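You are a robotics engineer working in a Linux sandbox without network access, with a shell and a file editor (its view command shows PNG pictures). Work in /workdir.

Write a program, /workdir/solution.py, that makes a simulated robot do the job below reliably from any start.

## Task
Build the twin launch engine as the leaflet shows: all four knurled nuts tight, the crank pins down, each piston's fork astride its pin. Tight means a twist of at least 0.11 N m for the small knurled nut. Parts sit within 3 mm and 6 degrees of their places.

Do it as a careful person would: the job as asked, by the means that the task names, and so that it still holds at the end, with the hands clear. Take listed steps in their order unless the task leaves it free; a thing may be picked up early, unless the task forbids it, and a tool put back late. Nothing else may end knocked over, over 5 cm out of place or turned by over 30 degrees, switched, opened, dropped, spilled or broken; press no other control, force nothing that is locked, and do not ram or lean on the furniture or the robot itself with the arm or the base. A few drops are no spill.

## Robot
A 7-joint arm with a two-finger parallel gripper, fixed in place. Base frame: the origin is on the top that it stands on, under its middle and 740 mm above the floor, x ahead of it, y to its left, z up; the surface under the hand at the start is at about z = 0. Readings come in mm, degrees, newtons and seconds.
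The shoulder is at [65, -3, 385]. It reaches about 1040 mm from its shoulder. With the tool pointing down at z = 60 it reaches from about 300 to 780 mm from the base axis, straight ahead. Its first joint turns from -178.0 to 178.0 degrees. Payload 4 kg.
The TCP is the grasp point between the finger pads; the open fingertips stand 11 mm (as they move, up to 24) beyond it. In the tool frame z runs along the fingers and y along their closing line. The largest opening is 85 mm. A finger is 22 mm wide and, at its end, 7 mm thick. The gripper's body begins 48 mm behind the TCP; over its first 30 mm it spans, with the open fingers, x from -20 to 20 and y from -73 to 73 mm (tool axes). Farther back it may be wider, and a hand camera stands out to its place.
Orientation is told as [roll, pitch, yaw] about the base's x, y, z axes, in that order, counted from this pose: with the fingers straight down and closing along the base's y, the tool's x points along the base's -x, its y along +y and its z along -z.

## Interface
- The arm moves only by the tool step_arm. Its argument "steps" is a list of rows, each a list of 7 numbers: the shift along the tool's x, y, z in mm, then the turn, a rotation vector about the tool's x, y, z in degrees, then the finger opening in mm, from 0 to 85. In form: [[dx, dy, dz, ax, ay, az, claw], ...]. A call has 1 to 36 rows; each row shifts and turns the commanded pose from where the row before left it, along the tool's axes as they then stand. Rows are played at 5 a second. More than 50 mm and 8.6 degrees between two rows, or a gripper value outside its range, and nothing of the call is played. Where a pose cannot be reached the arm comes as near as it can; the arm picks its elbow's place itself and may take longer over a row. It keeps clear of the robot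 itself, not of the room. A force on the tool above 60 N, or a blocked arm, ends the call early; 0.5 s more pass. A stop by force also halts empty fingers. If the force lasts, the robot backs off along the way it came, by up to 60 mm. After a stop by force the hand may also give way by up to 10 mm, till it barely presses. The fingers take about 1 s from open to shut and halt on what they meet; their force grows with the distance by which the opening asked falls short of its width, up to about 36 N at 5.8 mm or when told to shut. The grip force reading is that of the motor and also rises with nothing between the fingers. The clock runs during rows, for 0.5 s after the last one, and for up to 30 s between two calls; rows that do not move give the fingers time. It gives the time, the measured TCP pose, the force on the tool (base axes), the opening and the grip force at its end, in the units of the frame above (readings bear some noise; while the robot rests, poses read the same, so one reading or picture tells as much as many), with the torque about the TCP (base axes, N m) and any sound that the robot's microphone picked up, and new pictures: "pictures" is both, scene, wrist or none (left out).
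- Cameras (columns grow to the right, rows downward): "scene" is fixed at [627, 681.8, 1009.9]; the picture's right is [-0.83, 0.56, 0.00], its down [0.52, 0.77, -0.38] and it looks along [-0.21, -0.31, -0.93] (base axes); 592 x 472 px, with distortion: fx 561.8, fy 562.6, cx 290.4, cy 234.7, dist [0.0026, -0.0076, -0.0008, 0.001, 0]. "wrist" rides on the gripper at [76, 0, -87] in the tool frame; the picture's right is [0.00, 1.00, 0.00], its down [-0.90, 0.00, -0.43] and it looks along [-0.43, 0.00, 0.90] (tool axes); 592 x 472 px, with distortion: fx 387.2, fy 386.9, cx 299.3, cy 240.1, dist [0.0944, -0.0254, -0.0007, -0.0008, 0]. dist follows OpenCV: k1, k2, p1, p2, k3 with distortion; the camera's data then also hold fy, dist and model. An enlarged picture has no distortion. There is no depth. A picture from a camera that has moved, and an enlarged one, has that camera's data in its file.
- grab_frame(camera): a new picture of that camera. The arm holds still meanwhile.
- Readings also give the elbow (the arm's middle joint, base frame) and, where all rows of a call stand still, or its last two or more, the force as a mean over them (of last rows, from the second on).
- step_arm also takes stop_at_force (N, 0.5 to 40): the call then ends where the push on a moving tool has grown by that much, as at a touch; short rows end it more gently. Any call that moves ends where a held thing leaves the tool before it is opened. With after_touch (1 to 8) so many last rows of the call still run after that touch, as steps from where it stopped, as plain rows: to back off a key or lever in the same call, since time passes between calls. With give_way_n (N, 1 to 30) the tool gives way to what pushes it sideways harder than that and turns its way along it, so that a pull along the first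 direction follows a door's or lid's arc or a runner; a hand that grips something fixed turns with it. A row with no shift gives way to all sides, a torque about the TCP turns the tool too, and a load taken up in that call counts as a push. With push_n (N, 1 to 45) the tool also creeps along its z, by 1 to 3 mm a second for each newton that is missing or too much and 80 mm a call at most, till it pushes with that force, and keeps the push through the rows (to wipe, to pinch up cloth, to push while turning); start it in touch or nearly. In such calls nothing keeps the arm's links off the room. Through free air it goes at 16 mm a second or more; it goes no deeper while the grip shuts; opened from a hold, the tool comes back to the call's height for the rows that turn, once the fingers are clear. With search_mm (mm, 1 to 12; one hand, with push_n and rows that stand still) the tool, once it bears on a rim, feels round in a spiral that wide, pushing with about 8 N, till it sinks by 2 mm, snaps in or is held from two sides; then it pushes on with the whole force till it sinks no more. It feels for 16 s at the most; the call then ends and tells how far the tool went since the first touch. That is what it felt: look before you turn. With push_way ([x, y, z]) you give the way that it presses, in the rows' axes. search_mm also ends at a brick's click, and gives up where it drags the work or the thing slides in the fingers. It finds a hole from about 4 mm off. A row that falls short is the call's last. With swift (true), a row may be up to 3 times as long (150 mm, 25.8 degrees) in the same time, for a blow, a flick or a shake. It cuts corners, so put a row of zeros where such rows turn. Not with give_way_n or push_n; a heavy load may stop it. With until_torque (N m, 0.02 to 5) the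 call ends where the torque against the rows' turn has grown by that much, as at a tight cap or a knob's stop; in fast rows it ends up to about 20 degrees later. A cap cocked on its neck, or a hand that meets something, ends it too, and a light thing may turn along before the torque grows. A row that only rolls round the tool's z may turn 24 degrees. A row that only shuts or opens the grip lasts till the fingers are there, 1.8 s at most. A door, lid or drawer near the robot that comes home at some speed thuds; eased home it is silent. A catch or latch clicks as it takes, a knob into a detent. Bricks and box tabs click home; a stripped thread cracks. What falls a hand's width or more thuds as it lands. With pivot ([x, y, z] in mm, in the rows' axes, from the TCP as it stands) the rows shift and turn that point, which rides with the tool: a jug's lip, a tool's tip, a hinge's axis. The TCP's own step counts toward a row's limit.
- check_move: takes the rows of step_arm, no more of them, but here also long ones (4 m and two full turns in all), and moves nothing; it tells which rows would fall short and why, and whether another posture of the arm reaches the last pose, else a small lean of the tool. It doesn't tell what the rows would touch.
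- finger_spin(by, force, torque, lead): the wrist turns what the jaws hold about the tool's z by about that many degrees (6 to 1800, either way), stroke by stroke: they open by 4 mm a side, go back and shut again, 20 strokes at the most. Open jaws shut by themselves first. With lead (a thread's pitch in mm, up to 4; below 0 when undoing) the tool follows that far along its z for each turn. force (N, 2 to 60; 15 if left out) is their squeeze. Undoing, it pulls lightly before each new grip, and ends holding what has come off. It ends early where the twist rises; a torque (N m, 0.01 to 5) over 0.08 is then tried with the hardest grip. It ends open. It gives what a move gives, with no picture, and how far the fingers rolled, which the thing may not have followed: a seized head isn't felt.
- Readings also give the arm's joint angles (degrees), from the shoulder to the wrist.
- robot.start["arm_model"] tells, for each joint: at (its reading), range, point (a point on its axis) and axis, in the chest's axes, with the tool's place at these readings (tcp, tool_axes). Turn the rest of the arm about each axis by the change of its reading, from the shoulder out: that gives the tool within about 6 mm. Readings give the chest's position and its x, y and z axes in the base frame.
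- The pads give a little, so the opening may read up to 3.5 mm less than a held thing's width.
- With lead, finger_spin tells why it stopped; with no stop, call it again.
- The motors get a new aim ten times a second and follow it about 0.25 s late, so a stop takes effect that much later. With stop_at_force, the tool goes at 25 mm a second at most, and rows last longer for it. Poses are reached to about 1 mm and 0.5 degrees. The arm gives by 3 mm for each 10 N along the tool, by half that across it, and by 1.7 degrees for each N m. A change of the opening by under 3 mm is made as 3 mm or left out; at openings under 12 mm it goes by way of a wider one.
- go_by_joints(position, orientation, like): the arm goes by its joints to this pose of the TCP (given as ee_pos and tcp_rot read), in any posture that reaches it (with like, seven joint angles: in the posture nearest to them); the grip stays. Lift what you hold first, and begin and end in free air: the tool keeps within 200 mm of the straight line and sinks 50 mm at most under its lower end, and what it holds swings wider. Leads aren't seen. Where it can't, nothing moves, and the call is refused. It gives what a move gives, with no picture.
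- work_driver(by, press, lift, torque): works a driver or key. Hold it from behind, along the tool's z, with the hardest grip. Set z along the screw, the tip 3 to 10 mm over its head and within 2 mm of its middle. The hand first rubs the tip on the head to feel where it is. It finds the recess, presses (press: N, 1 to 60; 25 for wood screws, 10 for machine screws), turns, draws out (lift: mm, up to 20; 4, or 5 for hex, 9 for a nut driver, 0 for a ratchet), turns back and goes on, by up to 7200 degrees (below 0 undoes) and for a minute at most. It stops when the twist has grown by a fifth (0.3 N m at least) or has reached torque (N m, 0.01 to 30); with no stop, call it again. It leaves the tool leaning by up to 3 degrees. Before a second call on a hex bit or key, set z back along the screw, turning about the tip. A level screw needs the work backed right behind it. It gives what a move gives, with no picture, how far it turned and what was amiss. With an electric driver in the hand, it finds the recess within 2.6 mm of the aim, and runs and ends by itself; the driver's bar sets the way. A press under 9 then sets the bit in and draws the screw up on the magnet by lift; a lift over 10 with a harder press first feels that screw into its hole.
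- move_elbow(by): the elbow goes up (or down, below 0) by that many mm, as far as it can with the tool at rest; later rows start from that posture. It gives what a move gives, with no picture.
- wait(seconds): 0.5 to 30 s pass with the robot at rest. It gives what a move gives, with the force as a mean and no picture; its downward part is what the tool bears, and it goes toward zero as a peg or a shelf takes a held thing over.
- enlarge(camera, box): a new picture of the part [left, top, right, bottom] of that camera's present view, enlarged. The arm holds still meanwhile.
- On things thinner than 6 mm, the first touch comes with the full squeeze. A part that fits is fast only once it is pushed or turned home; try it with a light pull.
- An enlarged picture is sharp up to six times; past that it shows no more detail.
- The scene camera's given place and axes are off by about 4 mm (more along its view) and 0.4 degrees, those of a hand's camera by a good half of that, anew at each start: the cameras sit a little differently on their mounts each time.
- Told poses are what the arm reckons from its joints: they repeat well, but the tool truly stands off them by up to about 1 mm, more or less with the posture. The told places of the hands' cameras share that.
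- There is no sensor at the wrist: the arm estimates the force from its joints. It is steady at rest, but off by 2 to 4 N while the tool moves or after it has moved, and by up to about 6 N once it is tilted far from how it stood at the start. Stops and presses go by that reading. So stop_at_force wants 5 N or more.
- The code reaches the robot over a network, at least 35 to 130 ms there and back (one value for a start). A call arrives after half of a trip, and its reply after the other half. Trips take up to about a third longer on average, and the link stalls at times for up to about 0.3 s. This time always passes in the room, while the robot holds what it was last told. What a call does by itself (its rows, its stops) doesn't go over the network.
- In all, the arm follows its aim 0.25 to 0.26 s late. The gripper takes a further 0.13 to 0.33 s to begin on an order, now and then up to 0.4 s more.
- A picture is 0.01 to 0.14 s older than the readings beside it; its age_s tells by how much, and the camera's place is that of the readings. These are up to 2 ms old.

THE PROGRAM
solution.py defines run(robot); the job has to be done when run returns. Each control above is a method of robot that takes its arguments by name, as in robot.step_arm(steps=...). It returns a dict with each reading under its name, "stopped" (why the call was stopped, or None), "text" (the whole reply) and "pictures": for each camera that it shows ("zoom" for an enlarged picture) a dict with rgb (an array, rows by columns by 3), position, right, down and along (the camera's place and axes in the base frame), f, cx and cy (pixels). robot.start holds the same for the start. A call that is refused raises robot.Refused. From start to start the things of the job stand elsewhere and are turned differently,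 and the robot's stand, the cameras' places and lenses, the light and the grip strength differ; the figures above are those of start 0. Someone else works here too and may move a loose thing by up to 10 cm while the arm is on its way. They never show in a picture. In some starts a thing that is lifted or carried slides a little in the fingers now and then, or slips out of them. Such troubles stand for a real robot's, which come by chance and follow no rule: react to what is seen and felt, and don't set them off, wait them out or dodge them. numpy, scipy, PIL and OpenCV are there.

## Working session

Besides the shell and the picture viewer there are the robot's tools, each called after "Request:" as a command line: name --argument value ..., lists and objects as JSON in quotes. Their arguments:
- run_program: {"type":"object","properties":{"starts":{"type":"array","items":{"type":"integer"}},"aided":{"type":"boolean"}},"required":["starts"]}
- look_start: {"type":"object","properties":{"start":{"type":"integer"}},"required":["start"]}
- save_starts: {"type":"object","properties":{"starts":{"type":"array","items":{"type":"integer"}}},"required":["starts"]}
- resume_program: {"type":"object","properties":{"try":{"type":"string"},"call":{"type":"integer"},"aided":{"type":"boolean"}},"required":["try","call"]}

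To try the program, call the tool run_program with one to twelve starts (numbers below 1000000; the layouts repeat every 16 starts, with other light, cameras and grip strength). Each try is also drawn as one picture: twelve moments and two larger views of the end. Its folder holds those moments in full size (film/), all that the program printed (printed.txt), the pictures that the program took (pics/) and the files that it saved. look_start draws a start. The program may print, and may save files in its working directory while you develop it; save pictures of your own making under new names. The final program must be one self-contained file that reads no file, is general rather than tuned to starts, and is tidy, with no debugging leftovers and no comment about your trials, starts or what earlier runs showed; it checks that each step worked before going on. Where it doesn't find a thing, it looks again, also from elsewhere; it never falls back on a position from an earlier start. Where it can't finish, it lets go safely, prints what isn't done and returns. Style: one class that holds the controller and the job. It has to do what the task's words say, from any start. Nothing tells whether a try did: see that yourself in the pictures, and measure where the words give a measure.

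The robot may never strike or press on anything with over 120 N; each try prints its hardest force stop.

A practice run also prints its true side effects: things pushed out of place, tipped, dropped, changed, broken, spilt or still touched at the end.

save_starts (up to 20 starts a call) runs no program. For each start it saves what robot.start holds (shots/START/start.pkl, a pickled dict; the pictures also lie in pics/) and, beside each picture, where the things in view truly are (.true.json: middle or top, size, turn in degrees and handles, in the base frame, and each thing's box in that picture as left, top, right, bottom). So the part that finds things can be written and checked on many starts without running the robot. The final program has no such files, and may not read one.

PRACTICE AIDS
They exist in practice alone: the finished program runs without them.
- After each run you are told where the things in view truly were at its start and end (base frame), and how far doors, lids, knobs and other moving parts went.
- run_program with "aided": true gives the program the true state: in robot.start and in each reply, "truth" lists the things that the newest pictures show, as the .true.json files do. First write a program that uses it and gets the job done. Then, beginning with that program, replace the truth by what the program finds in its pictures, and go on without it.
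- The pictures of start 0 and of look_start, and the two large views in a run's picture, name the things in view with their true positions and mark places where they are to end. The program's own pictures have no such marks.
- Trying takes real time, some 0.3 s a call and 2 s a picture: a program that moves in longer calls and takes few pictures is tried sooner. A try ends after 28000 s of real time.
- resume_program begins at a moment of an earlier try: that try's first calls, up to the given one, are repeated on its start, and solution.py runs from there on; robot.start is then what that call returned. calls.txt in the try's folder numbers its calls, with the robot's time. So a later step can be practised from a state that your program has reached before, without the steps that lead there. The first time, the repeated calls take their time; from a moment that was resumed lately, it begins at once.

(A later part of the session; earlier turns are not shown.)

View /workdir/runs/034_start22/film.png

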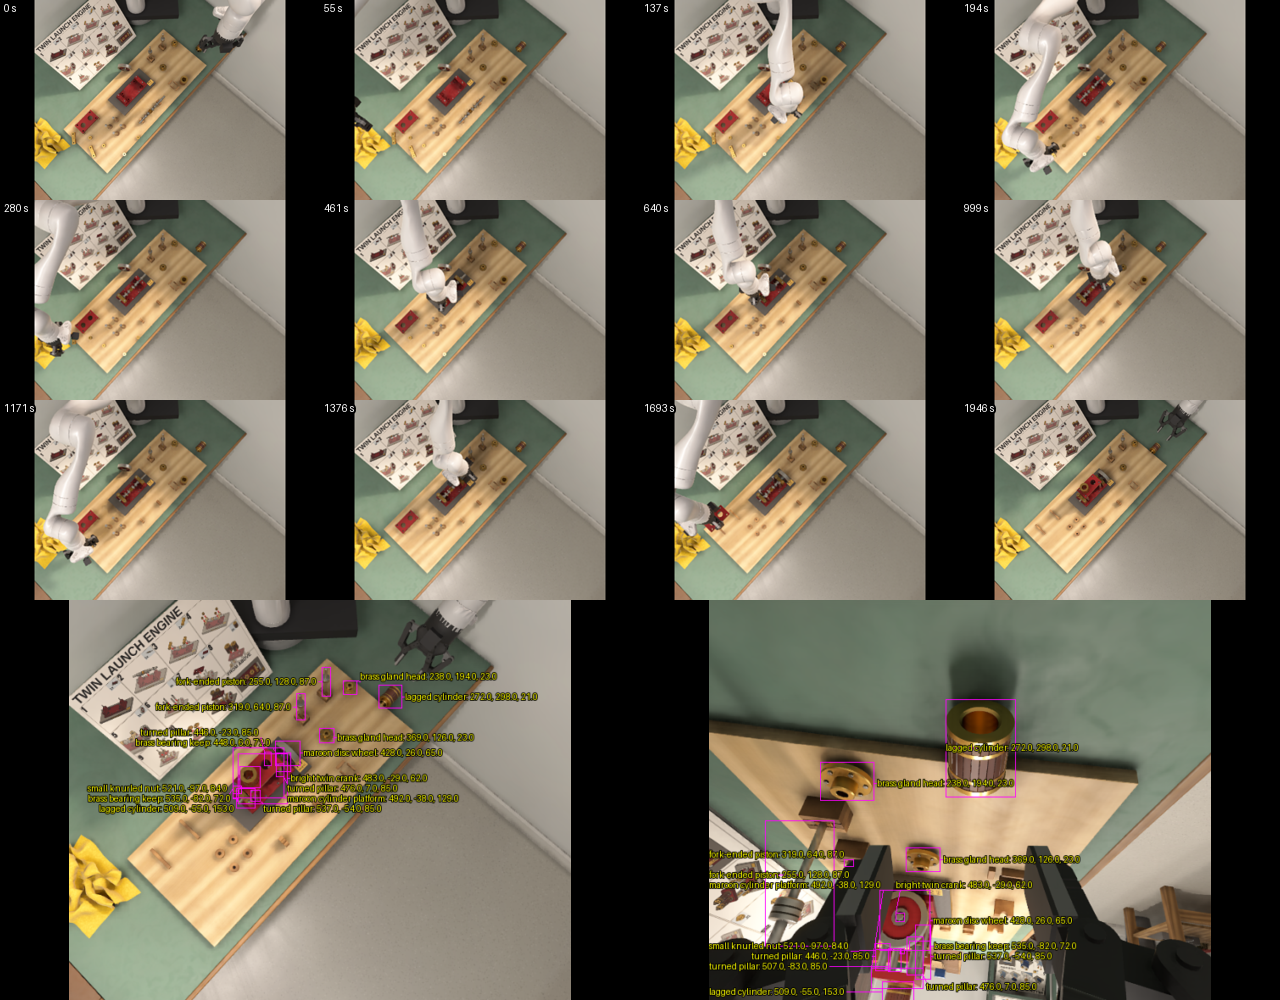

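```bash
cd /workdir; wc -l src/*.py dev/*.py; cat dev/build.sh; cat dev/r1.py; cat dev/devtools.py; cat dev/sum.sh dev/show.sh
```

```text
   223 src/10_head.py
   162 src/20_models.py
   126 src/25_parts.py
   214 src/30_sight.py
   199 src/35_search.py
   250 src/50_arm.py
   202 src/60_find.py
   504 src/70_job.py
    79 dev/base.py
    24 dev/calib1.py
    37 dev/calib2.py
    49 dev/devtools.py
    41 dev/dims.py
    41 dev/ex1.py
    57 dev/ex2.py
    16 dev/ex3.py
    20 dev/ex4.py
    19 dev/fake.py
   139 dev/geo.py
    13 dev/meas.py
    16 dev/mont.py
    20 dev/ortho.py
    18 dev/ov.py
    40 dev/pfit.py
    16 dev/r1.py
    18 dev/r2.py
    19 dev/shapes.py
  1929 dev/sol.py
    13 dev/surv.py
    32 dev/t_all.py
    39 dev/t_det.py
    21 dev/t_hand.py
    15 dev/t_plan.py
     7 dev/truthlib.py
  4618 total
#!/bin/bash
# usage: build.sh [dev override file [state pickle]]
cd /workdir; cat src/*.py dev/devtools.py > dev/sol.py; cp dev/sol.py solution.py
if [ -n "$2" ]; then echo "_STATE = '$(base64 -w0 $2)'" >> solution.py; else echo "_STATE = None" >> solution.py; fi
if [ -n "$1" ]; then cat "$1" >> solution.py; fi


def run(robot):
    b = _builder(robot)
    if not _STATE:
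        assert b.persist(3, b.find_kit) and b.persist(3, b.survey)
        b.done = 0; _save(b)
    for seat in SEATS[b.done:_UPTO]:
        for k in range(_TRIES):
            log('== seat', seat.kind, seat.pose[:3, 3]); ok = b.attempt(b.step, seat); b.done += ok; _save(b)
            if ok: break
        else: break
    if b.done == 19: b.attempt(lambda: log('misplaced', b.misplaced()))
    b.persist(2, b.stand_back)
    log('END', b.done)
_UPTO, _TRIES = 19, 7


import pickle as _pickle, time as _time, os as _os, base64 as _b64
_T0 = _time.time(); _CALLS = [0]; _B = [None]
def _fmt(x):
    if isinstance(x, (float, np.floating)): return '%.2f' % x
    if isinstance(x, np.ndarray): return '[' + ' '.join('%.1f' % v if abs(v) > 20 else '%.2f' % v for v in x.ravel()) + ']'
    if isinstance(x, (tuple, list)): return '(' + ' '.join(map(_fmt, x)) + ')'
    return str(x)
_LOG = [None]
def log(*a):
    if _LOG[0] is None: _LOG[0] = open('log.txt', 'w')
    print('%d|%.0f' % (_CALLS[0], _time.time() - _T0), *map(_fmt, a), file=_LOG[0], flush=True)
_USUAL = ('time', 'ee_pos', 'tcp_rot', 'ft_', 'opening', 'finger_force', 'joint', 'elbow', 'chest', 'mean force')
class _Counted:
    def __init__(self, robot):
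        self._r = robot; self.start = dict(robot.start); self.Refused = robot.Refused
        if _STATE:
            self.start = dict(robot.wait(seconds=0.5)); _CALLS[0] += 1
            self.start['pictures'] = {c: robot.grab_frame(camera=c)['pictures'][c] for c in ('wrist', 'scene')}; _CALLS[0] += 2
    def __getattr__(self, name):
        f = getattr(self._r, name)
        def g(**k):
            try: r = f(**k)
            except self.Refused as e:
                log('   ! refused', name, str(e)[:300]); raise
            _CALLS[0] += 1
            extra = [l for l in r.get('text', '').split('\n') if l and not l.startswith(_USUAL)]
            if extra and name not in ('enlarge', 'grab_frame'): log('   !', name, ' | '.join(extra))
            return r
        return g
def _state(b):
    return dict(joints=b.joints, opening=b.opening, done=getattr(b, 'done', None), former=[(t.kind, t.pose) for t in b.former], last_seen=b.last_seen, kit=b.kit, mount=b.mount, wood=b.wood, aim=b.aim, claw=b.claw, grasp=b.grasp, width=getattr(b, 'width', None), calls=_CALLS[0],
        things=[dict(kind=t.kind, pose=t.pose, seat=next((i for i, s in enumerate(SEATS) if s is t.seat), None), failures=t.failures, held=t is b.held,
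                     solids=[vars(s) for s in t.shape.solids] if t.kind == 'cloth' else None) for t in b.things])
def _save(b, tag=''):
    _pickle.dump(_state(b), open('state_%04d%s.pkl' % (_CALLS[0], tag), 'wb'))
def _restore(b, s):
    for k in ('kit', 'mount', 'wood', 'aim', 'claw', 'grasp', 'width'): setattr(b, k, s[k])
    b.things = []; _CALLS[0] += s['calls']
    for d in s['things']:
        t = b.new_thing(d['kind'], d['pose'], make_shape([Record(**x) for x in d['solids']], 8.0) if d['solids'] else None)
        t.seat = None if d['seat'] is None else SEATS[d['seat']]; t.failures = d['failures']; b.things.append(t)
        if d['held']: b.held = t
    b.bed = b.things[1]; b.last_seen = s.get('last_seen'); b.former = [b.new_thing(*f) for f in s.get('former', [])]; b.done = s.get('done')
def _builder(robot):
    b = EngineBuilder(_Counted(robot))
    if _STATE: _restore(b, _pickle.loads(_b64.b64decode(_STATE)))
    return b
#!/bin/bash
for d in /workdir/runs/$1_start*; do echo "## $(basename $d): $(grep -E 'TROUBLE|END|slip |misplaced|refused|park|sound|Traceback' $d/log.txt | sed -e 's/|[0-9]* */ /' -e 's/! refused go_by_joints.*/REF/' -e 's/TROUBLE the //' | uniq -f1 | cut -c1-70 | head -${2:-14} | tr '\n' ';')"; done
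#!/bin/bash
# show.sh RUN [from call] [to call] [width]
sed -e 's/the force on the tool changed by as much as was asked.*/FORCE/' -e 's/the twist at the wrist rose to the torque asked for/TWIST/' "$1/log.txt" | grep -v -e '! step_arm stopped in row [0-9]*: FORCE' -e '   measure (' -e '   level ' -e 'stops so far: [0-9]*, the hardest at [0-9]* N$' -e refused -e ' found [a-z]* \[' | awk -F'|' -v a=${2:-0} -v b=${3:-99999} '$1>=a && $1<=b' | sed -e 's/|[0-9]* / /' | uniq -f1 | cut -c1-${4:-150}
```

```bash
cd /workdir; cat src/10_head.py src/20_models.py src/25_parts.py
```

```text
"""Builds the twin launch engine: finds each part with the cameras, plans a grip and fits it.

Lengths are in mm, angles in degrees, poses are 4 x 4 matrices in the robot's base frame.
"""
import itertools
from functools import lru_cache
from types import SimpleNamespace as Record

import cv2
import numpy as np
from scipy import ndimage
from scipy.linalg import block_diag
from scipy.spatial.transform import Rotation

X, Y, Z = np.eye(3)
BOTH = (-1, 1)


# ---------------------------------------------------------------- poses

def shift(*vector):
    pose = np.eye(4)
    pose[:3, 3] = vector
    return pose


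def turn(axis, angle):
    pose = np.eye(4)
    pose[:3, :3] = cv2.Rodrigues(np.asarray(axis, float) * np.radians(angle))[0]
    return pose


def frame(position, axes):
    pose = shift(*position)
    pose[:3, :3] = axes
    return pose


def inverse(pose):
    return frame(-pose[:3, 3] @ pose[:3, :3], pose[:3, :3].T)


def carry(pose, points):
    return np.asarray(points) @ pose[:3, :3].T + pose[:3, 3]


def within(pose, points):
    return (np.asarray(points) - pose[:3, 3]) @ pose[:3, :3]


def turn_vector(axes):
    return np.degrees(Rotation.from_matrix(axes).as_rotvec())


def nudged(pose, step):
    """The pose shifted by step[:3] and turned about its origin by step[3:] (radians)."""
    return frame(pose[:3, 3] + step[:3], cv2.Rodrigues(np.array(step[3:], float))[0] @ pose[:3, :3])


def length(vectors):
    return np.linalg.norm(vectors, axis=-1)


def unit(vectors):
    return vectors / (length(vectors)[..., None] + 1e-12)


def angle_between(a, b):
    return np.degrees(np.arccos(np.clip(np.dot(a, b), -1, 1)))


def grid(*ranges):
    return np.stack(np.meshgrid(*ranges, indexing="ij"), -1).reshape(-1, len(ranges))


# ---------------------------------------------------------------- solids

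def rod(colour, radius, low, high, at=(0, 0), axis=2, bevel=0.0):
    """A cylinder along one axis. The colour "hole" cuts; a bevel below 0 is a countersink."""
    axes = np.roll(np.eye(3), axis + 1, 0)
    return Record(colour=colour, round=True, bevel=bevel, pose=frame(axes @ [*at, (low + high) / 2], axes),
                  half=np.array([radius, radius, abs(high - low) / 2]))


def box(colour, x, y, z, pose=np.eye(4)):
    """A block. Each extent is a (low, high) pair or a half width."""
    ends = np.array([e if isinstance(e, tuple) else (-e, e) for e in (x, y, z)], float)
    return Record(colour=colour, round=False, bevel=0.0, pose=pose @ shift(*ends.mean(1)),
                  half=np.abs(ends[:, 1] - ends[:, 0]) / 2)


def solid_distance(solid, points):
    local = np.abs(within(solid.pose, points))
    if solid.round:
        a, b = np.hypot(local[..., 0], local[..., 1]) - solid.half[0], local[..., 2] - solid.half[2]
        plain = np.hypot(np.maximum(a, 0), np.maximum(b, 0)) + np.minimum(np.maximum(a, b), 0)
        return np.maximum(plain, (a + b + solid.bevel) * 0.707) if solid.bevel > 0 else plain
    local -= solid.half
    return length(np.maximum(local, 0)) + np.minimum(local.max(-1), 0)


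def distance(shape, points):
    """Signed distance from a shape's surface."""
    result = np.min([solid_distance(s, points) for s in shape.solids], 0)
    for hole in shape.holes:
        result = np.maximum(result, -solid_distance(hole, points))
    return result


def ray_span(solid, origins, ways, shrink):
    """Where rays enter and leave a solid; they miss where the first exceeds the second."""
    start, way = within(solid.pose, origins).T, (ways @ solid.pose[:3, :3]).T + 1e-9
    half = (solid.half - shrink)[:, None]
    a, b = (-half - start) / way, (half - start) / way
    low, high = np.minimum(a, b), np.maximum(a, b)
    if not solid.round:
        return low.max(0), high.min(0)
    square = way[0] ** 2 + way[1] ** 2
    middle = -(start[0] * way[0] + start[1] * way[1]) / square
    root = np.sqrt(np.maximum(middle ** 2 - (start[0] ** 2 + start[1] ** 2 - half[0] ** 2) / square, 0))
    return np.maximum(low[2], middle - root), np.minimum(high[2], middle + root)


def hidden(shape, points, eye, swell=0.0):
    """Which points the shape hides from the eye."""
    ways = eye - points
    far = length(ways)
    ways = ways / far[:, None]
    result = np.zeros(len(points), bool)
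    low, high = ray_span(shape.bounds, points, ways, -swell - 0.1)
    near = np.flatnonzero(np.minimum(high, far) > np.maximum(low, 0))
    if len(near):
        points, ways, far = points[near], ways[near], far[near]
        gaps = [ray_span(h, points, ways, swell - 0.15) for h in shape.holes]
        for solid in shape.solids:
            low, high = ray_span(solid, points, ways, 0.1 + solid.bevel / 2 - swell)
            low, high = np.maximum(low, 0), np.minimum(high, far)
            hit = high > low + 0.05
            for enter, leave in gaps:
                hit &= (enter > low + 0.9) | (leave < high - 0.9)
            result[near] |= hit
    return result


def spread(half, step):
    count = max(1, round(2 * half / step))
    return ((np.arange(count) + 0.5) / count * 2 - 1) * half


def ring(radius, step):
    angles = np.linspace(0.05, 2 * np.pi + 0.05, max(8, int(2 * np.pi * radius / step)), endpoint=False)
    return np.c_[np.cos(angles), np.sin(angles), 0 * angles]


def solid_edges(solid, step):
    """Points on a solid's sharp edges, and the edges' directions."""
    half, bevel, found = solid.half, solid.bevel, []
    if solid.round:
        rims = {(half[0] - bevel, half[2]), (half[0], half[2] - abs(bevel))}
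        for (radius, height), side in itertools.product(sorted(rims), BOTH):
            out = ring(radius, step)
            found.append((out * radius + side * height * Z, np.cross(Z, out)))
    else:
        for axis, a, b in itertools.product(range(3), BOTH, BOTH):
            points = np.roll(grid(spread(half[axis], step) / half[axis], [a], [b]), axis, 1) * half
            found.append((points, np.tile(np.eye(3)[axis], (len(points), 1))))
    points, ways = map(np.vstack, zip(*found))
    return carry(solid.pose, points), ways @ solid.pose[:3, :3].T


def solid_skin(solid, step):
    """Points spread over a solid's faces."""
    half = solid.half
    if solid.round:
        found = [ring(half[0], step) * half[0] + z * Z for z in spread(half[2], step)]
        found += [ring(r, step) * r + side * half[2] * Z for side in BOTH
                  for r in spread(half[0] / 2, step) + half[0] / 2]
    else:
        found = [grid(*[[-h, h] if i == axis else spread(h, step) for i, h in enumerate(half)])
                 for axis in range(3)]
    return carry(solid.pose, np.vstack(found))


def make_shape(items, step=1.0):
    """A body of solids and holes, with the samples that sight and clearance checks need."""
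    shape = Record(solids=[s for s in items if s.colour != "hole"],
                   holes=[s for s in items if s.colour == "hole"], step=step)
    points, ways = map(np.vstack, zip(*[solid_edges(s, step) for s in items]))
    keep = distance(shape, points) > -0.12
    keep &= np.min([solid_distance(s, points) for s in shape.solids], 0) < 0.12
    keep &= distance(shape, points) < 0.12
    shape.edges, shape.ways = points[keep], ways[keep]
    shape.flanks = np.array([[*carry(s.pose, z * Z), *(side * s.pose[:3, 2]), s.half[0]]
                             for s in shape.solids if s.round for side in BOTH
                             for z in spread(s.half[2] - s.bevel, step)]).reshape(-1, 7)
    skins = [solid_skin(s, 2.5 * step) for s in shape.solids]
    colours = np.concatenate([[s.colour] * len(p) for s, p in zip(shape.solids, skins)])
    keep = np.abs(distance(shape, np.vstack(skins))) < 0.1
    shape.skin, shape.colours = np.vstack(skins)[keep], colours[keep]
    shape.points = np.vstack([shape.skin, shape.edges[::2]])
    shape.bounds = box("", *zip(shape.edges.min(0), shape.edges.max(0)))
    shape.middle = shape.bounds.pose[:3, 3]
    shape.radius = length(shape.edges - shape.middle).max()
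    return shape


def outline(shape, eyes, every=1):
    """Edge and contour points, their directions and whether they show, for each of the eyes."""
    eyes = np.reshape(eyes, (-1, 1, 3))
    flanks = shape.flanks[::every | 1]
    centre, axis, radius = flanks[:, :3], flanks[:, 3:6], flanks[:, 6:]
    away = eyes - centre
    away -= axis * (away * axis).sum(-1, keepdims=True)
    sine = np.minimum(radius / (length(away)[..., None] + 1e-9), 1)
    away = unit(away)
    contour = centre + radius * (sine * away + np.sqrt(1 - sine ** 2) * np.cross(axis, away))
    edges = shape.edges[::every | 1]
    points = np.concatenate([np.broadcast_to(edges, (len(eyes), *edges.shape)), contour], 1)
    shows = ~hidden(shape, points.reshape(-1, 3), np.repeat(eyes[:, 0], points.shape[1], 0))
    shows = shows.reshape(points.shape[:2])
    shows[:, len(edges):] &= sine[..., 0] < 0.9
    return points, np.vstack([shape.ways[::every | 1], axis]), shows


# ---------------------------------------------------------------- the kit
# Kit frame: on the mat under the engine's middle, x towards the FLY WHEEL label, z up.

BOARD_TOP, SHAFT_HEIGHT, SOCKET_TOP = 12.0, 66.0, 45.3
STUDS = [(62 * a, 21 * b) for a in BOTH for b in BOTH]
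SOCKETS = [(43 * a, 21 * b) for a in BOTH for b in BOTH]
PILLAR_STANDS = [(x, y) for x in (-203, -156) for y in (-43, -93)]
PISTON_HOLDERS = [(195, 50), (285, 50)]
CRANK_REST, PLATFORM_REST, WHEEL_REST = (-12, -140), (-262, 57), (170, -140)
STOWED = ([("pillar", (*at, 60.5)) for at in PILLAR_STANDS] + [("piston", (*at, 12.5)) for at in PISTON_HOLDERS]
          + [("platform", (*PLATFORM_REST, 24))])
LEAFLET_SLOPE = turn(X, 57)

SHAPES = {
    "bed": make_shape(
        [box("grey", 114.8, 59.8, (12, 26)), box("red", 77, 35.7, (26, 36)),
         box("label", (82.3, 108), (-51, -27), (25.9, 26.05))]
        + [box("red", (54.1 * a, 69.9 * a), 29.9, (36, SHAFT_HEIGHT)) for a in BOTH]
        + [rod("hole", 5.2, 54 * a, 70 * a, (0, SHAFT_HEIGHT), axis=0) for a in BOTH]
        + [rod("steel", 2.5, SHAFT_HEIGHT, 88.7, at, bevel=1.2) for at in STUDS]
        + [rod("red", 7.87, 36, SOCKET_TOP, at) for at in SOCKETS]
        + [rod("hole", 3.7, 36, SOCKET_TOP, at, bevel=-1.15) for at in SOCKETS]
        + [rod("steel", 2.3, 36, 39, (22 * a, 30 * b)) for a in BOTH for b in BOTH], 1.5),
    "board": make_shape([box("wood", 370, (-190, 120), (0, BOARD_TOP))], 2.0),
    "rests": make_shape(
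        [rod("block", 11.7, 12, 21.3, at) for at in PILLAR_STANDS]
        + [rod("hole", 3.8, 12, 21.3, at) for at in PILLAR_STANDS]
        + [box("block", 12.7, 17.3, (12, 32.2), shift(*at, 0)) for at in PISTON_HOLDERS]
        + [box("hole", 3.8, 9.4, (12, 32.2), shift(*at, 0)) for at in PISTON_HOLDERS]
        + [box("block", (56 * a, 68 * a), 14, (12, 34), shift(*CRANK_REST, 0)) for a in BOTH]
        + [rod("hole", 5.2, 56 * a + CRANK_REST[0], 68 * a + CRANK_REST[0], (CRANK_REST[1], 34), axis=0)
           for a in BOTH]
        + [box("block", (46.3 * a, 53.5 * a), 34, (12, 19), shift(*PLATFORM_REST, 0)) for a in BOTH]
        + [box("block", 13.2, (22.5 * a, 30.2 * a), (12, 18), shift(*WHEEL_REST, 0)) for a in BOTH]
        + [box("block", (11.7 * a, 15.7 * a), 14, (12, 23), shift(*WHEEL_REST, 0)) for a in BOTH], 2.0),
    "leaflet": make_shape([box("paper", 213, (0, 300), (-5, 0), LEAFLET_SLOPE)], 6.0),
    "stand": make_shape([box("dark", (-90, 122), (-130, 215), (65, 102)), rod("grey", 110, 0, 65),
                         rod("dark", 45, 100, 900, (-45, 165)), rod("paper", 55, 100, 440, (60, 0))], 20.0),
    "crank": make_shape(
        [rod("brass", 9.9, -8, 8, axis=0), rod("steel", 5, -14, 14, axis=0),
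         rod("steel", 5, -80.3, -34, axis=0, bevel=1), rod("steel", 5, 34, 105.5, axis=0, bevel=1),
         rod("steel", 8, 72.2, 79.8, axis=0)]
        + [rod("steel", 8, 47 * a, 51.5 * a, axis=0) for a in BOTH]
        + [rod("steel", 4, 18 * a, 30 * a, (0, -9), axis=0) for a in BOTH]
        + [rod("steel", radius, low * a, (low + 5.8) * a, (0, drop), axis=0) for a in BOTH
           for low in (13.1, 29.1) for radius, drop in ((9.8, 0), (8, -9))]),
    "keep": make_shape(
        [box("brass", 7.85, (12 * a, 28.85 * a), 5.85) for a in BOTH]
        + [box("brass", 7.85, 12, 5.85), box("hole", 7.85, 5.35, (-5.85, -0.7)), rod("brass", 2.9, 5.85, 9)]
        + [rod("hole", 2.95, -5.85, 5.85, (0, 21 * a)) for a in BOTH]),
    "nut": make_shape([rod("brass", 8.43, -4, 6), rod("brass", 5.8, -6, -3), rod("hole", 2.82, -6, 6)], 0.7),
    "wheel": make_shape(
        [rod("steel", 35.9, -8.1, 8.1, bevel=0.8), rod("red", 26.9, -8.15, 8.15), rod("steel", 11, -11, 11),
         rod("hole", 5.2, -11, 11, bevel=-1.1)], 1.3),
    "pillar": make_shape([rod("steel", 6, -39.5, 39.5), rod("steel", 3.55, -47.5, 47.5, bevel=1.15)]),
    "platform": make_shape(
        [box("red", 54, 28, 5)] + [rod("hole", 12.2, -5, 5, (24 * a, 0)) for a in BOTH]
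        + [rod("hole", 3.85, -5, 5, at) for at in SOCKETS], 1.3),
    "cylinder": make_shape(
        [rod("brass", 12, 0, 10, bevel=1.5), rod("stave", 18, 11, 47), rod("hole", 10.2, 0, 51, bevel=-1.5)]
        + [rod("brass", 18.8, low, low + 4) for low in (7, 47)]
        + [rod("brass", 18.25, low, low + 2.5) for low in (17, 38.5)], 1.3),
    "piston": make_shape(
        [box("brass", 3.25, 8.6, (0, 19)), box("hole", 3.25, 4.3, (0, 13)), rod("steel", 3.5, 19, 88),
         rod("steel", 9.95, 88, 103.5, bevel=0.6), rod("steel", 4, 100, 149, bevel=1.1)]
        + [rod("dark", 10, low, low + 1.2) for low in (93.5, 98.5)]),
    "head": make_shape(
        [rod("brass", 10, 0, 8, bevel=1.2), rod("brass", 19, 6, 11, bevel=0.6),
         rod("brass", 9, 9, 21, bevel=0.6), rod("hole", 4.5, 0, 21)]),
}


# ---------------------------------------------------------------- the robot

SHOULDER = np.array([60.0, 0.0, 385.0])
UPPER_ARM, FOREARM, HAND = 421.0, 314.5, 309.5
FINGERS_DOWN = turn(Y, 180)
CAMERA = frame([75.7, 0, -87], turn(Y, -25.45)[:3, :3] @ turn(Z, 90)[:3, :3])
FULL_OPENING = 85.0


def fingertip(opening):
    """How far the fingertips stand beyond the TCP; the linkage pushes them out as it shuts."""
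    return np.sqrt(57.5 ** 2 - (opening / 2 - 5.7) ** 2) - 33.0


def link(half_width, half_thickness, start, end):
    """A bar of the finger linkage between two (y, z) pivots."""
    way = np.subtract(end, start)
    pose = shift(0, *start) @ turn(X, np.degrees(np.arctan2(way[1], way[0])))
    return box("dark", half_width, (-half_thickness, length(way) + half_thickness), half_thickness, pose)


@lru_cache(None)
def hand_shape(opening):
    """The gripper at an opening. Its probes are points with the room that each one needs."""
    half, tip = opening / 2, fingertip(opening)
    swing = np.radians(-6.7 + 46 * (1 - opening / FULL_OPENING))
    knuckle = np.array([30.6 + 31.7 * np.cos(swing), -83.5 + 31.7 * np.sin(swing)])
    pads, links = [], []
    for side in BOTH:
        mirror = np.array([side, 1])
        heel, toe = mirror * (half + 25.5, tip - 51), mirror * (half + 7.5, tip - 44.5)
        pads += [box("dark", 11, (side * half, side * (half + 7.5)), (tip - 37.5, tip)),
                 box("dark", 8, (side * (half + 7.5), side * (half + 13)), (tip - 40, tip - 9))]
        links += [link(13.5, 6, toe, heel), link(19.5, 6, mirror * (13.2, -77.5), toe),
                  link(13.5, 6, mirror * knuckle, heel)]
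    body = [box("dark", 19, 42, (-80, -64)), box("dark", 30, 42, (-100, -80)), rod("dark", 46, -250, -100),
            box("dark", (62, 100), 16, (-122, -84)), box("dark", (-68, -30), 20, (-128, -80)),
            box("paper", (40, 85), 46, (-170, -138))]
    shape = make_shape(pads + links, 2.0)
    groups = [(make_shape(solids, step).points, room)
              for solids, step, room in ((pads, 1.6, 0.0), (links, 3.5, 2.5), (body, 5.0, 5.0))]
    shape.probes = np.vstack([points for points, _ in groups])
    shape.room = np.concatenate([np.full(len(points), room) for points, room in groups])
    return shape


def arm_links(joints):
    """Elbow, wrist and tool pose at the given joint angles."""
    q = joints
    upper = shift(*SHOULDER) @ turn(Z, q[0]) @ turn(Y, q[1]) @ shift(0, 0, UPPER_ARM)
    fore = upper @ turn(Z, -q[2]) @ turn(Y, q[3]) @ shift(0, 0, FOREARM)
    tool = fore @ turn(Z, -q[4]) @ turn(Y, q[5]) @ turn(Z, 180 - q[6]) @ shift(0, 0, HAND)
    return upper[:3, 3], fore[:3, 3], tool


def reach_left(tools):
    """How much farther the arm could stretch at tool poses."""
    return UPPER_ARM + FOREARM - 4 - length(tools[..., :3, 3] - HAND * tools[..., :3, 2] - SHOULDER)


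def postures(tool):
    """Joint angles that reach a tool pose with the elbow high, each with how awkward it is."""
    reach = carry(tool, -HAND * Z) - SHOULDER
    span = length(reach)
    if span < 256 or reach_left(tool) < 0:
        return []
    bend = 180 - np.degrees(np.arccos((UPPER_ARM ** 2 + FOREARM ** 2 - span ** 2) / (2 * UPPER_ARM * FOREARM)))
    lift = np.degrees(np.arccos((UPPER_ARM ** 2 + span ** 2 - FOREARM ** 2) / (2 * UPPER_ARM * span)))
    highest = carry(turn(unit(np.cross(reach, Z)), lift), reach / span)
    found = []
    for swivel in (0, -20, 20, -40, 40):
        upper = carry(turn(reach / span, swivel), highest)
        q = [np.degrees(np.arctan2(upper[1], upper[0])), angle_between(upper, Z)]
        if upper[:2] @ reach[:2] < 0:
            q = [np.degrees(np.arctan2(-upper[1], -upper[0])), -q[1]]
        axes = turn(Z, q[0]) @ turn(Y, q[1])
        fore = within(axes, reach - UPPER_ARM * upper)
        q += [-np.degrees(np.arctan2(fore[1], fore[0])), bend]
        rest = (axes @ turn(Z, -q[2]) @ turn(Y, bend)).T @ tool
        for side in BOTH:
            wrist = np.degrees([-np.arctan2(side * rest[1, 2], side * rest[0, 2]),
                                side * np.arccos(np.clip(rest[2, 2], -1, 1)),
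                                np.arctan2(side * rest[2, 1], side * rest[2, 0])])
            if (np.abs([q[0], q[2], *wrist]) < (165, 120, 160, 112, 160)).all():
                awkward = (abs(swivel) / 40 + (wrist[0] / 110) ** 2 + max(0, 30 - abs(wrist[1])) / 12
                           + max(0, 35 - bend) / 20 + max(0, abs(wrist[2]) - 120) / 60)
                found.append((awkward, np.array([*q, *wrist])))
    return sorted(found, key=lambda entry: entry[0])



# ---------------------------------------------------------------- grips and seats

def grips(width, point, across, pitches, depths, offsets=(0, -4, 4, -7, 7), cost=0.0):
    """Tool poses in a part's frame: from above and closing along `across`, then pitched about that.

    The fingertips reach a depth beyond the point, and the pads stand off its middle by an offset.
    """
    above = frame(point, np.array([np.cross(across, -Z), across, -Z]).T)
    return [Record(pose=above @ turn(Y, pitch) @ shift(offset, 0, depth - fingertip(width)), width=width,
                   contact=np.array([-offset, 0, fingertip(width) - depth]), cost=cost + abs(offset) / 8 + 0.4 * number)
            for pitch in pitches for number, depth in enumerate(depths) for offset in offsets]


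def spins(axis, step, flips=False):
    return np.array([turn(axis, angle) @ flip for angle in np.arange(0, 360, step)
                     for flip in (np.eye(4), turn(X, 180))[:1 + flips]])


HALF_TURN, FULL_TURN = range(-90, 91, 15), range(-180, 180, 15)

# For each kind of part:
#   axis, round, ends_alike: its main axis, and its symmetry about and along that axis
#   lies, lies_oddly: the pitch of that axis and the roll about it, plainly or against something
#   alike: the turns that leave it as it is, as far as gripping and fitting go
#   rests: the leans of its up axis at which it may be set down, with their tolerance and cost
PARTS = {
    "crank": Record(
        count=1, axis=0, round=False, ends_alike=False, alike=spins(X, 7.5), up=X, rests=[(90, 8, 0)],
        lies=[(0, 0), (0, 78), (0, -78)], lies_oddly=((0, 7, -7, 15, -15), (0, 78, -78)),
        grips=[grip for side in BOTH for width, x, depths, cost in ((19.8, 0, (6, 3.5), 0), (10, 93, (4,), 3), (10, -66, (4,), 3))
               for grip in grips(width, (x, 0, 0), side * Y, (0, -12, 12), depths, (0,), cost)]),
    "platform": Record(
        count=1, axis=0, round=False, ends_alike=True, alike=spins(Z, 180, True), up=Z, rests=[(0, 12, 0)],
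        lies=[(0, 0)], lies_oddly=((0, 10, 20, 30), (0, 15, -15, 30, -30, 90)),
        grips=[grip for x in (0, -20, 20)
               for grip in grips(56, (x, 0, 0), Y, range(-45, 46, 15), (7, 3), (0, -6, 6), abs(x) / 15)]),
    "piston": Record(
        count=2, axis=2, round=False, ends_alike=False, alike=spins(Z, 180), up=Z, rests=[(90, 10, 0)],
        lies=[(3, 90)], lies_oddly=((4, -7, 15, -15), (90, 0)),
        grips=[grip for angle in range(0, 180, 15) for grip in
               grips(8, (0, 0, 143), carry(turn(Z, angle), Y), HALF_TURN, (6, 3), (0, -6, 6), min(angle, 180 - angle) / 90)]),
    "wheel": Record(
        count=1, axis=2, round=True, ends_alike=True, alike=spins(Z, 7.5, True), up=Z, rests=[(90, 4, 0), (0, 10, 6)],
        lies=[(0, 0), (90, 0)], lies_oddly=(range(0, 91, 15), (0,)),
        grips=grips(71.8, (0, 0, 0), Y, HALF_TURN, (8, 5))),
    "pillar": Record(
        count=4, axis=2, round=True, ends_alike=True, alike=spins(Z, 15, True), up=Z, rests=[(90, 10, 0)],
        lies=[(0, 0)], lies_oddly=((0, 10, 20, 30, 90), (0,)),
        grips=grips(12, (0, 0, 30), Y, HALF_TURN, (8, 4), (0, -6, 6))),
    "cylinder": Record(
        count=2, axis=2, round=True, ends_alike=False, alike=spins(Z, 15), up=Z, rests=[(0, 8, 0), (90, 10, 6)],
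        lies=[(90, 0), (0, 0)], lies_oddly=(HALF_TURN, (0,)),
        grips=grips(37, (0, 0, 42), Y, FULL_TURN, (9,), (0,)) + grips(37, (0, 0, 19), Y, FULL_TURN, (8,), (0,), 1)),
    "keep": Record(
        count=2, axis=1, round=False, ends_alike=True, alike=spins(Z, 180), up=Z, rests=[(0, 32, 0), (90, 20, 6)],
        lies=[(0, 0), (0, 90), (0, -90)], lies_oddly=((0, 12, 24), (0, 22, -22, 90, -90, 180)),
        grips=grips(57.7, (0, 0, 0), Y, FULL_TURN, (3.5, 1.5)) + [
            grip for y in (-20, 20, 0) for grip in grips(15.7, (0, y, 0), X, range(-45, 46, 15), (3.5, 1.5), cost=0.5)]),
    "head": Record(
        count=2, axis=2, round=True, ends_alike=False, alike=spins(Z, 15), up=Z, rests=[(0, 25, 0), (90, 45, 6)],
        lies=[(90, 0)], lies_oddly=(HALF_TURN, (0,)),
        grips=grips(18, (0, 0, 16.5), Y, HALF_TURN, (4, 2)) + grips(38, (0, 0, 8.5), Y, FULL_TURN, (5, 2), cost=1)),
    "nut": Record(
        count=4, axis=2, round=True, ends_alike=False, alike=spins(Z, 15), up=Z, rests=[(0, 25, 0), (90, 20, 6)],
        lies=[(90, 0)], lies_oddly=((-90, 0, 45, 68), (0,)),
        grips=grips(16.9, (0, 0, 1), Y, FULL_TURN, (2.6, 4.5))),
}


def seat(kind, place, entries, guides, mouth, way=-Z, pose=np.eye(4), proud=0.0):
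    """Where a part belongs on the engine, and the way that it goes on.

    Pushed on, it stays proud of its place by so much; entries tell how far before that it meets its
    guides, and mouth at what height these are best seen.
    """
    return Record(kind=kind, pose=shift(*place) @ pose, entries=entries, guides=guides, mouth=mouth, way=way,
                  proud=proud)


PITCH = 0.8
SEATS = ([seat("crank", (0, 0, SHAFT_HEIGHT), [24], ("bed",), 66)]
         + [seat("keep", (62 * a, 0, 71.85), [23], ("bed",), 72) for a in BOTH]
         + [seat("nut", (*at, 83.7), [5.5], ("bed", "keep"), 84, proud=5.5) for at in STUDS]
         + [seat("wheel", (90.8, 0, SHAFT_HEIGHT), [28], ("bed", "keep"), 66, -X, turn(Y, 90))]
         + [seat("pillar", (*at, 84.8), [8], ("bed",), 55) for at in SOCKETS]
         + [seat("platform", (0, 0, 129.3), [8], ("bed", "pillar"), 130)]
         + [seat("cylinder", (24 * a, 0, 127.3), [7], ("platform",), 135) for a in BOTH]
         + [seat("piston", (24 * a, 0, 48), [131, 43], ("platform", "cylinder"), 175) for a in BOTH]
         + [seat("head", (24 * a, 0, 172.3), [25], ("platform", "cylinder"), 175) for a in BOTH])


def lean_of(kind, pose):
    """The angle between a part's up axis and the vertical."""
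    lean = angle_between(pose[:3, :3] @ PARTS[kind].up, Z)
    return min(lean, 180 - lean) if kind == "platform" or PARTS[kind].ends_alike and PARTS[kind].round else lean


def nearest_alike(kind, pose, model):
    """The same part in the same place, with its frame turned as near to the model's as symmetry allows."""
    if kind != "crank":
        pose = max((pose @ alike for alike in PARTS[kind].alike), key=lambda p: (p * model)[:3, :3].sum())
    if PARTS[kind].round:
        x, y, _ = model[:3, 0] @ pose[:3, :3]
        pose = pose @ turn(Z, np.degrees(np.arctan2(y, x)))
    return pose


def misfit(kind, pose, model):
    """How far a part is from a pose, in mm and in degrees."""
    pose, middle = nearest_alike(kind, pose, model), SHAPES[kind].middle * (kind != "crank")
    return length(carry(pose, middle) - carry(model, middle)), length(turn_vector(pose[:3, :3] @ model[:3, :3].T))


def squared(kind, pose):
    """The pose set exactly upright or flat if it is nearly so, else None."""
    up = pose[2, :3]
    plain = np.eye(3)[np.abs(up).argmax()] * np.sign(up)
    if PARTS[kind].round and abs(up[2]) < 0.5:
        plain = unit(up * (1, 1, 0))
    angle = angle_between(up, plain)
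    if angle > 7 or kind == "crank":
        return None
    middle = SHAPES[kind].middle
    return pose @ shift(*middle) @ turn(unit(np.cross(plain, up)), angle) @ shift(*-middle)
```

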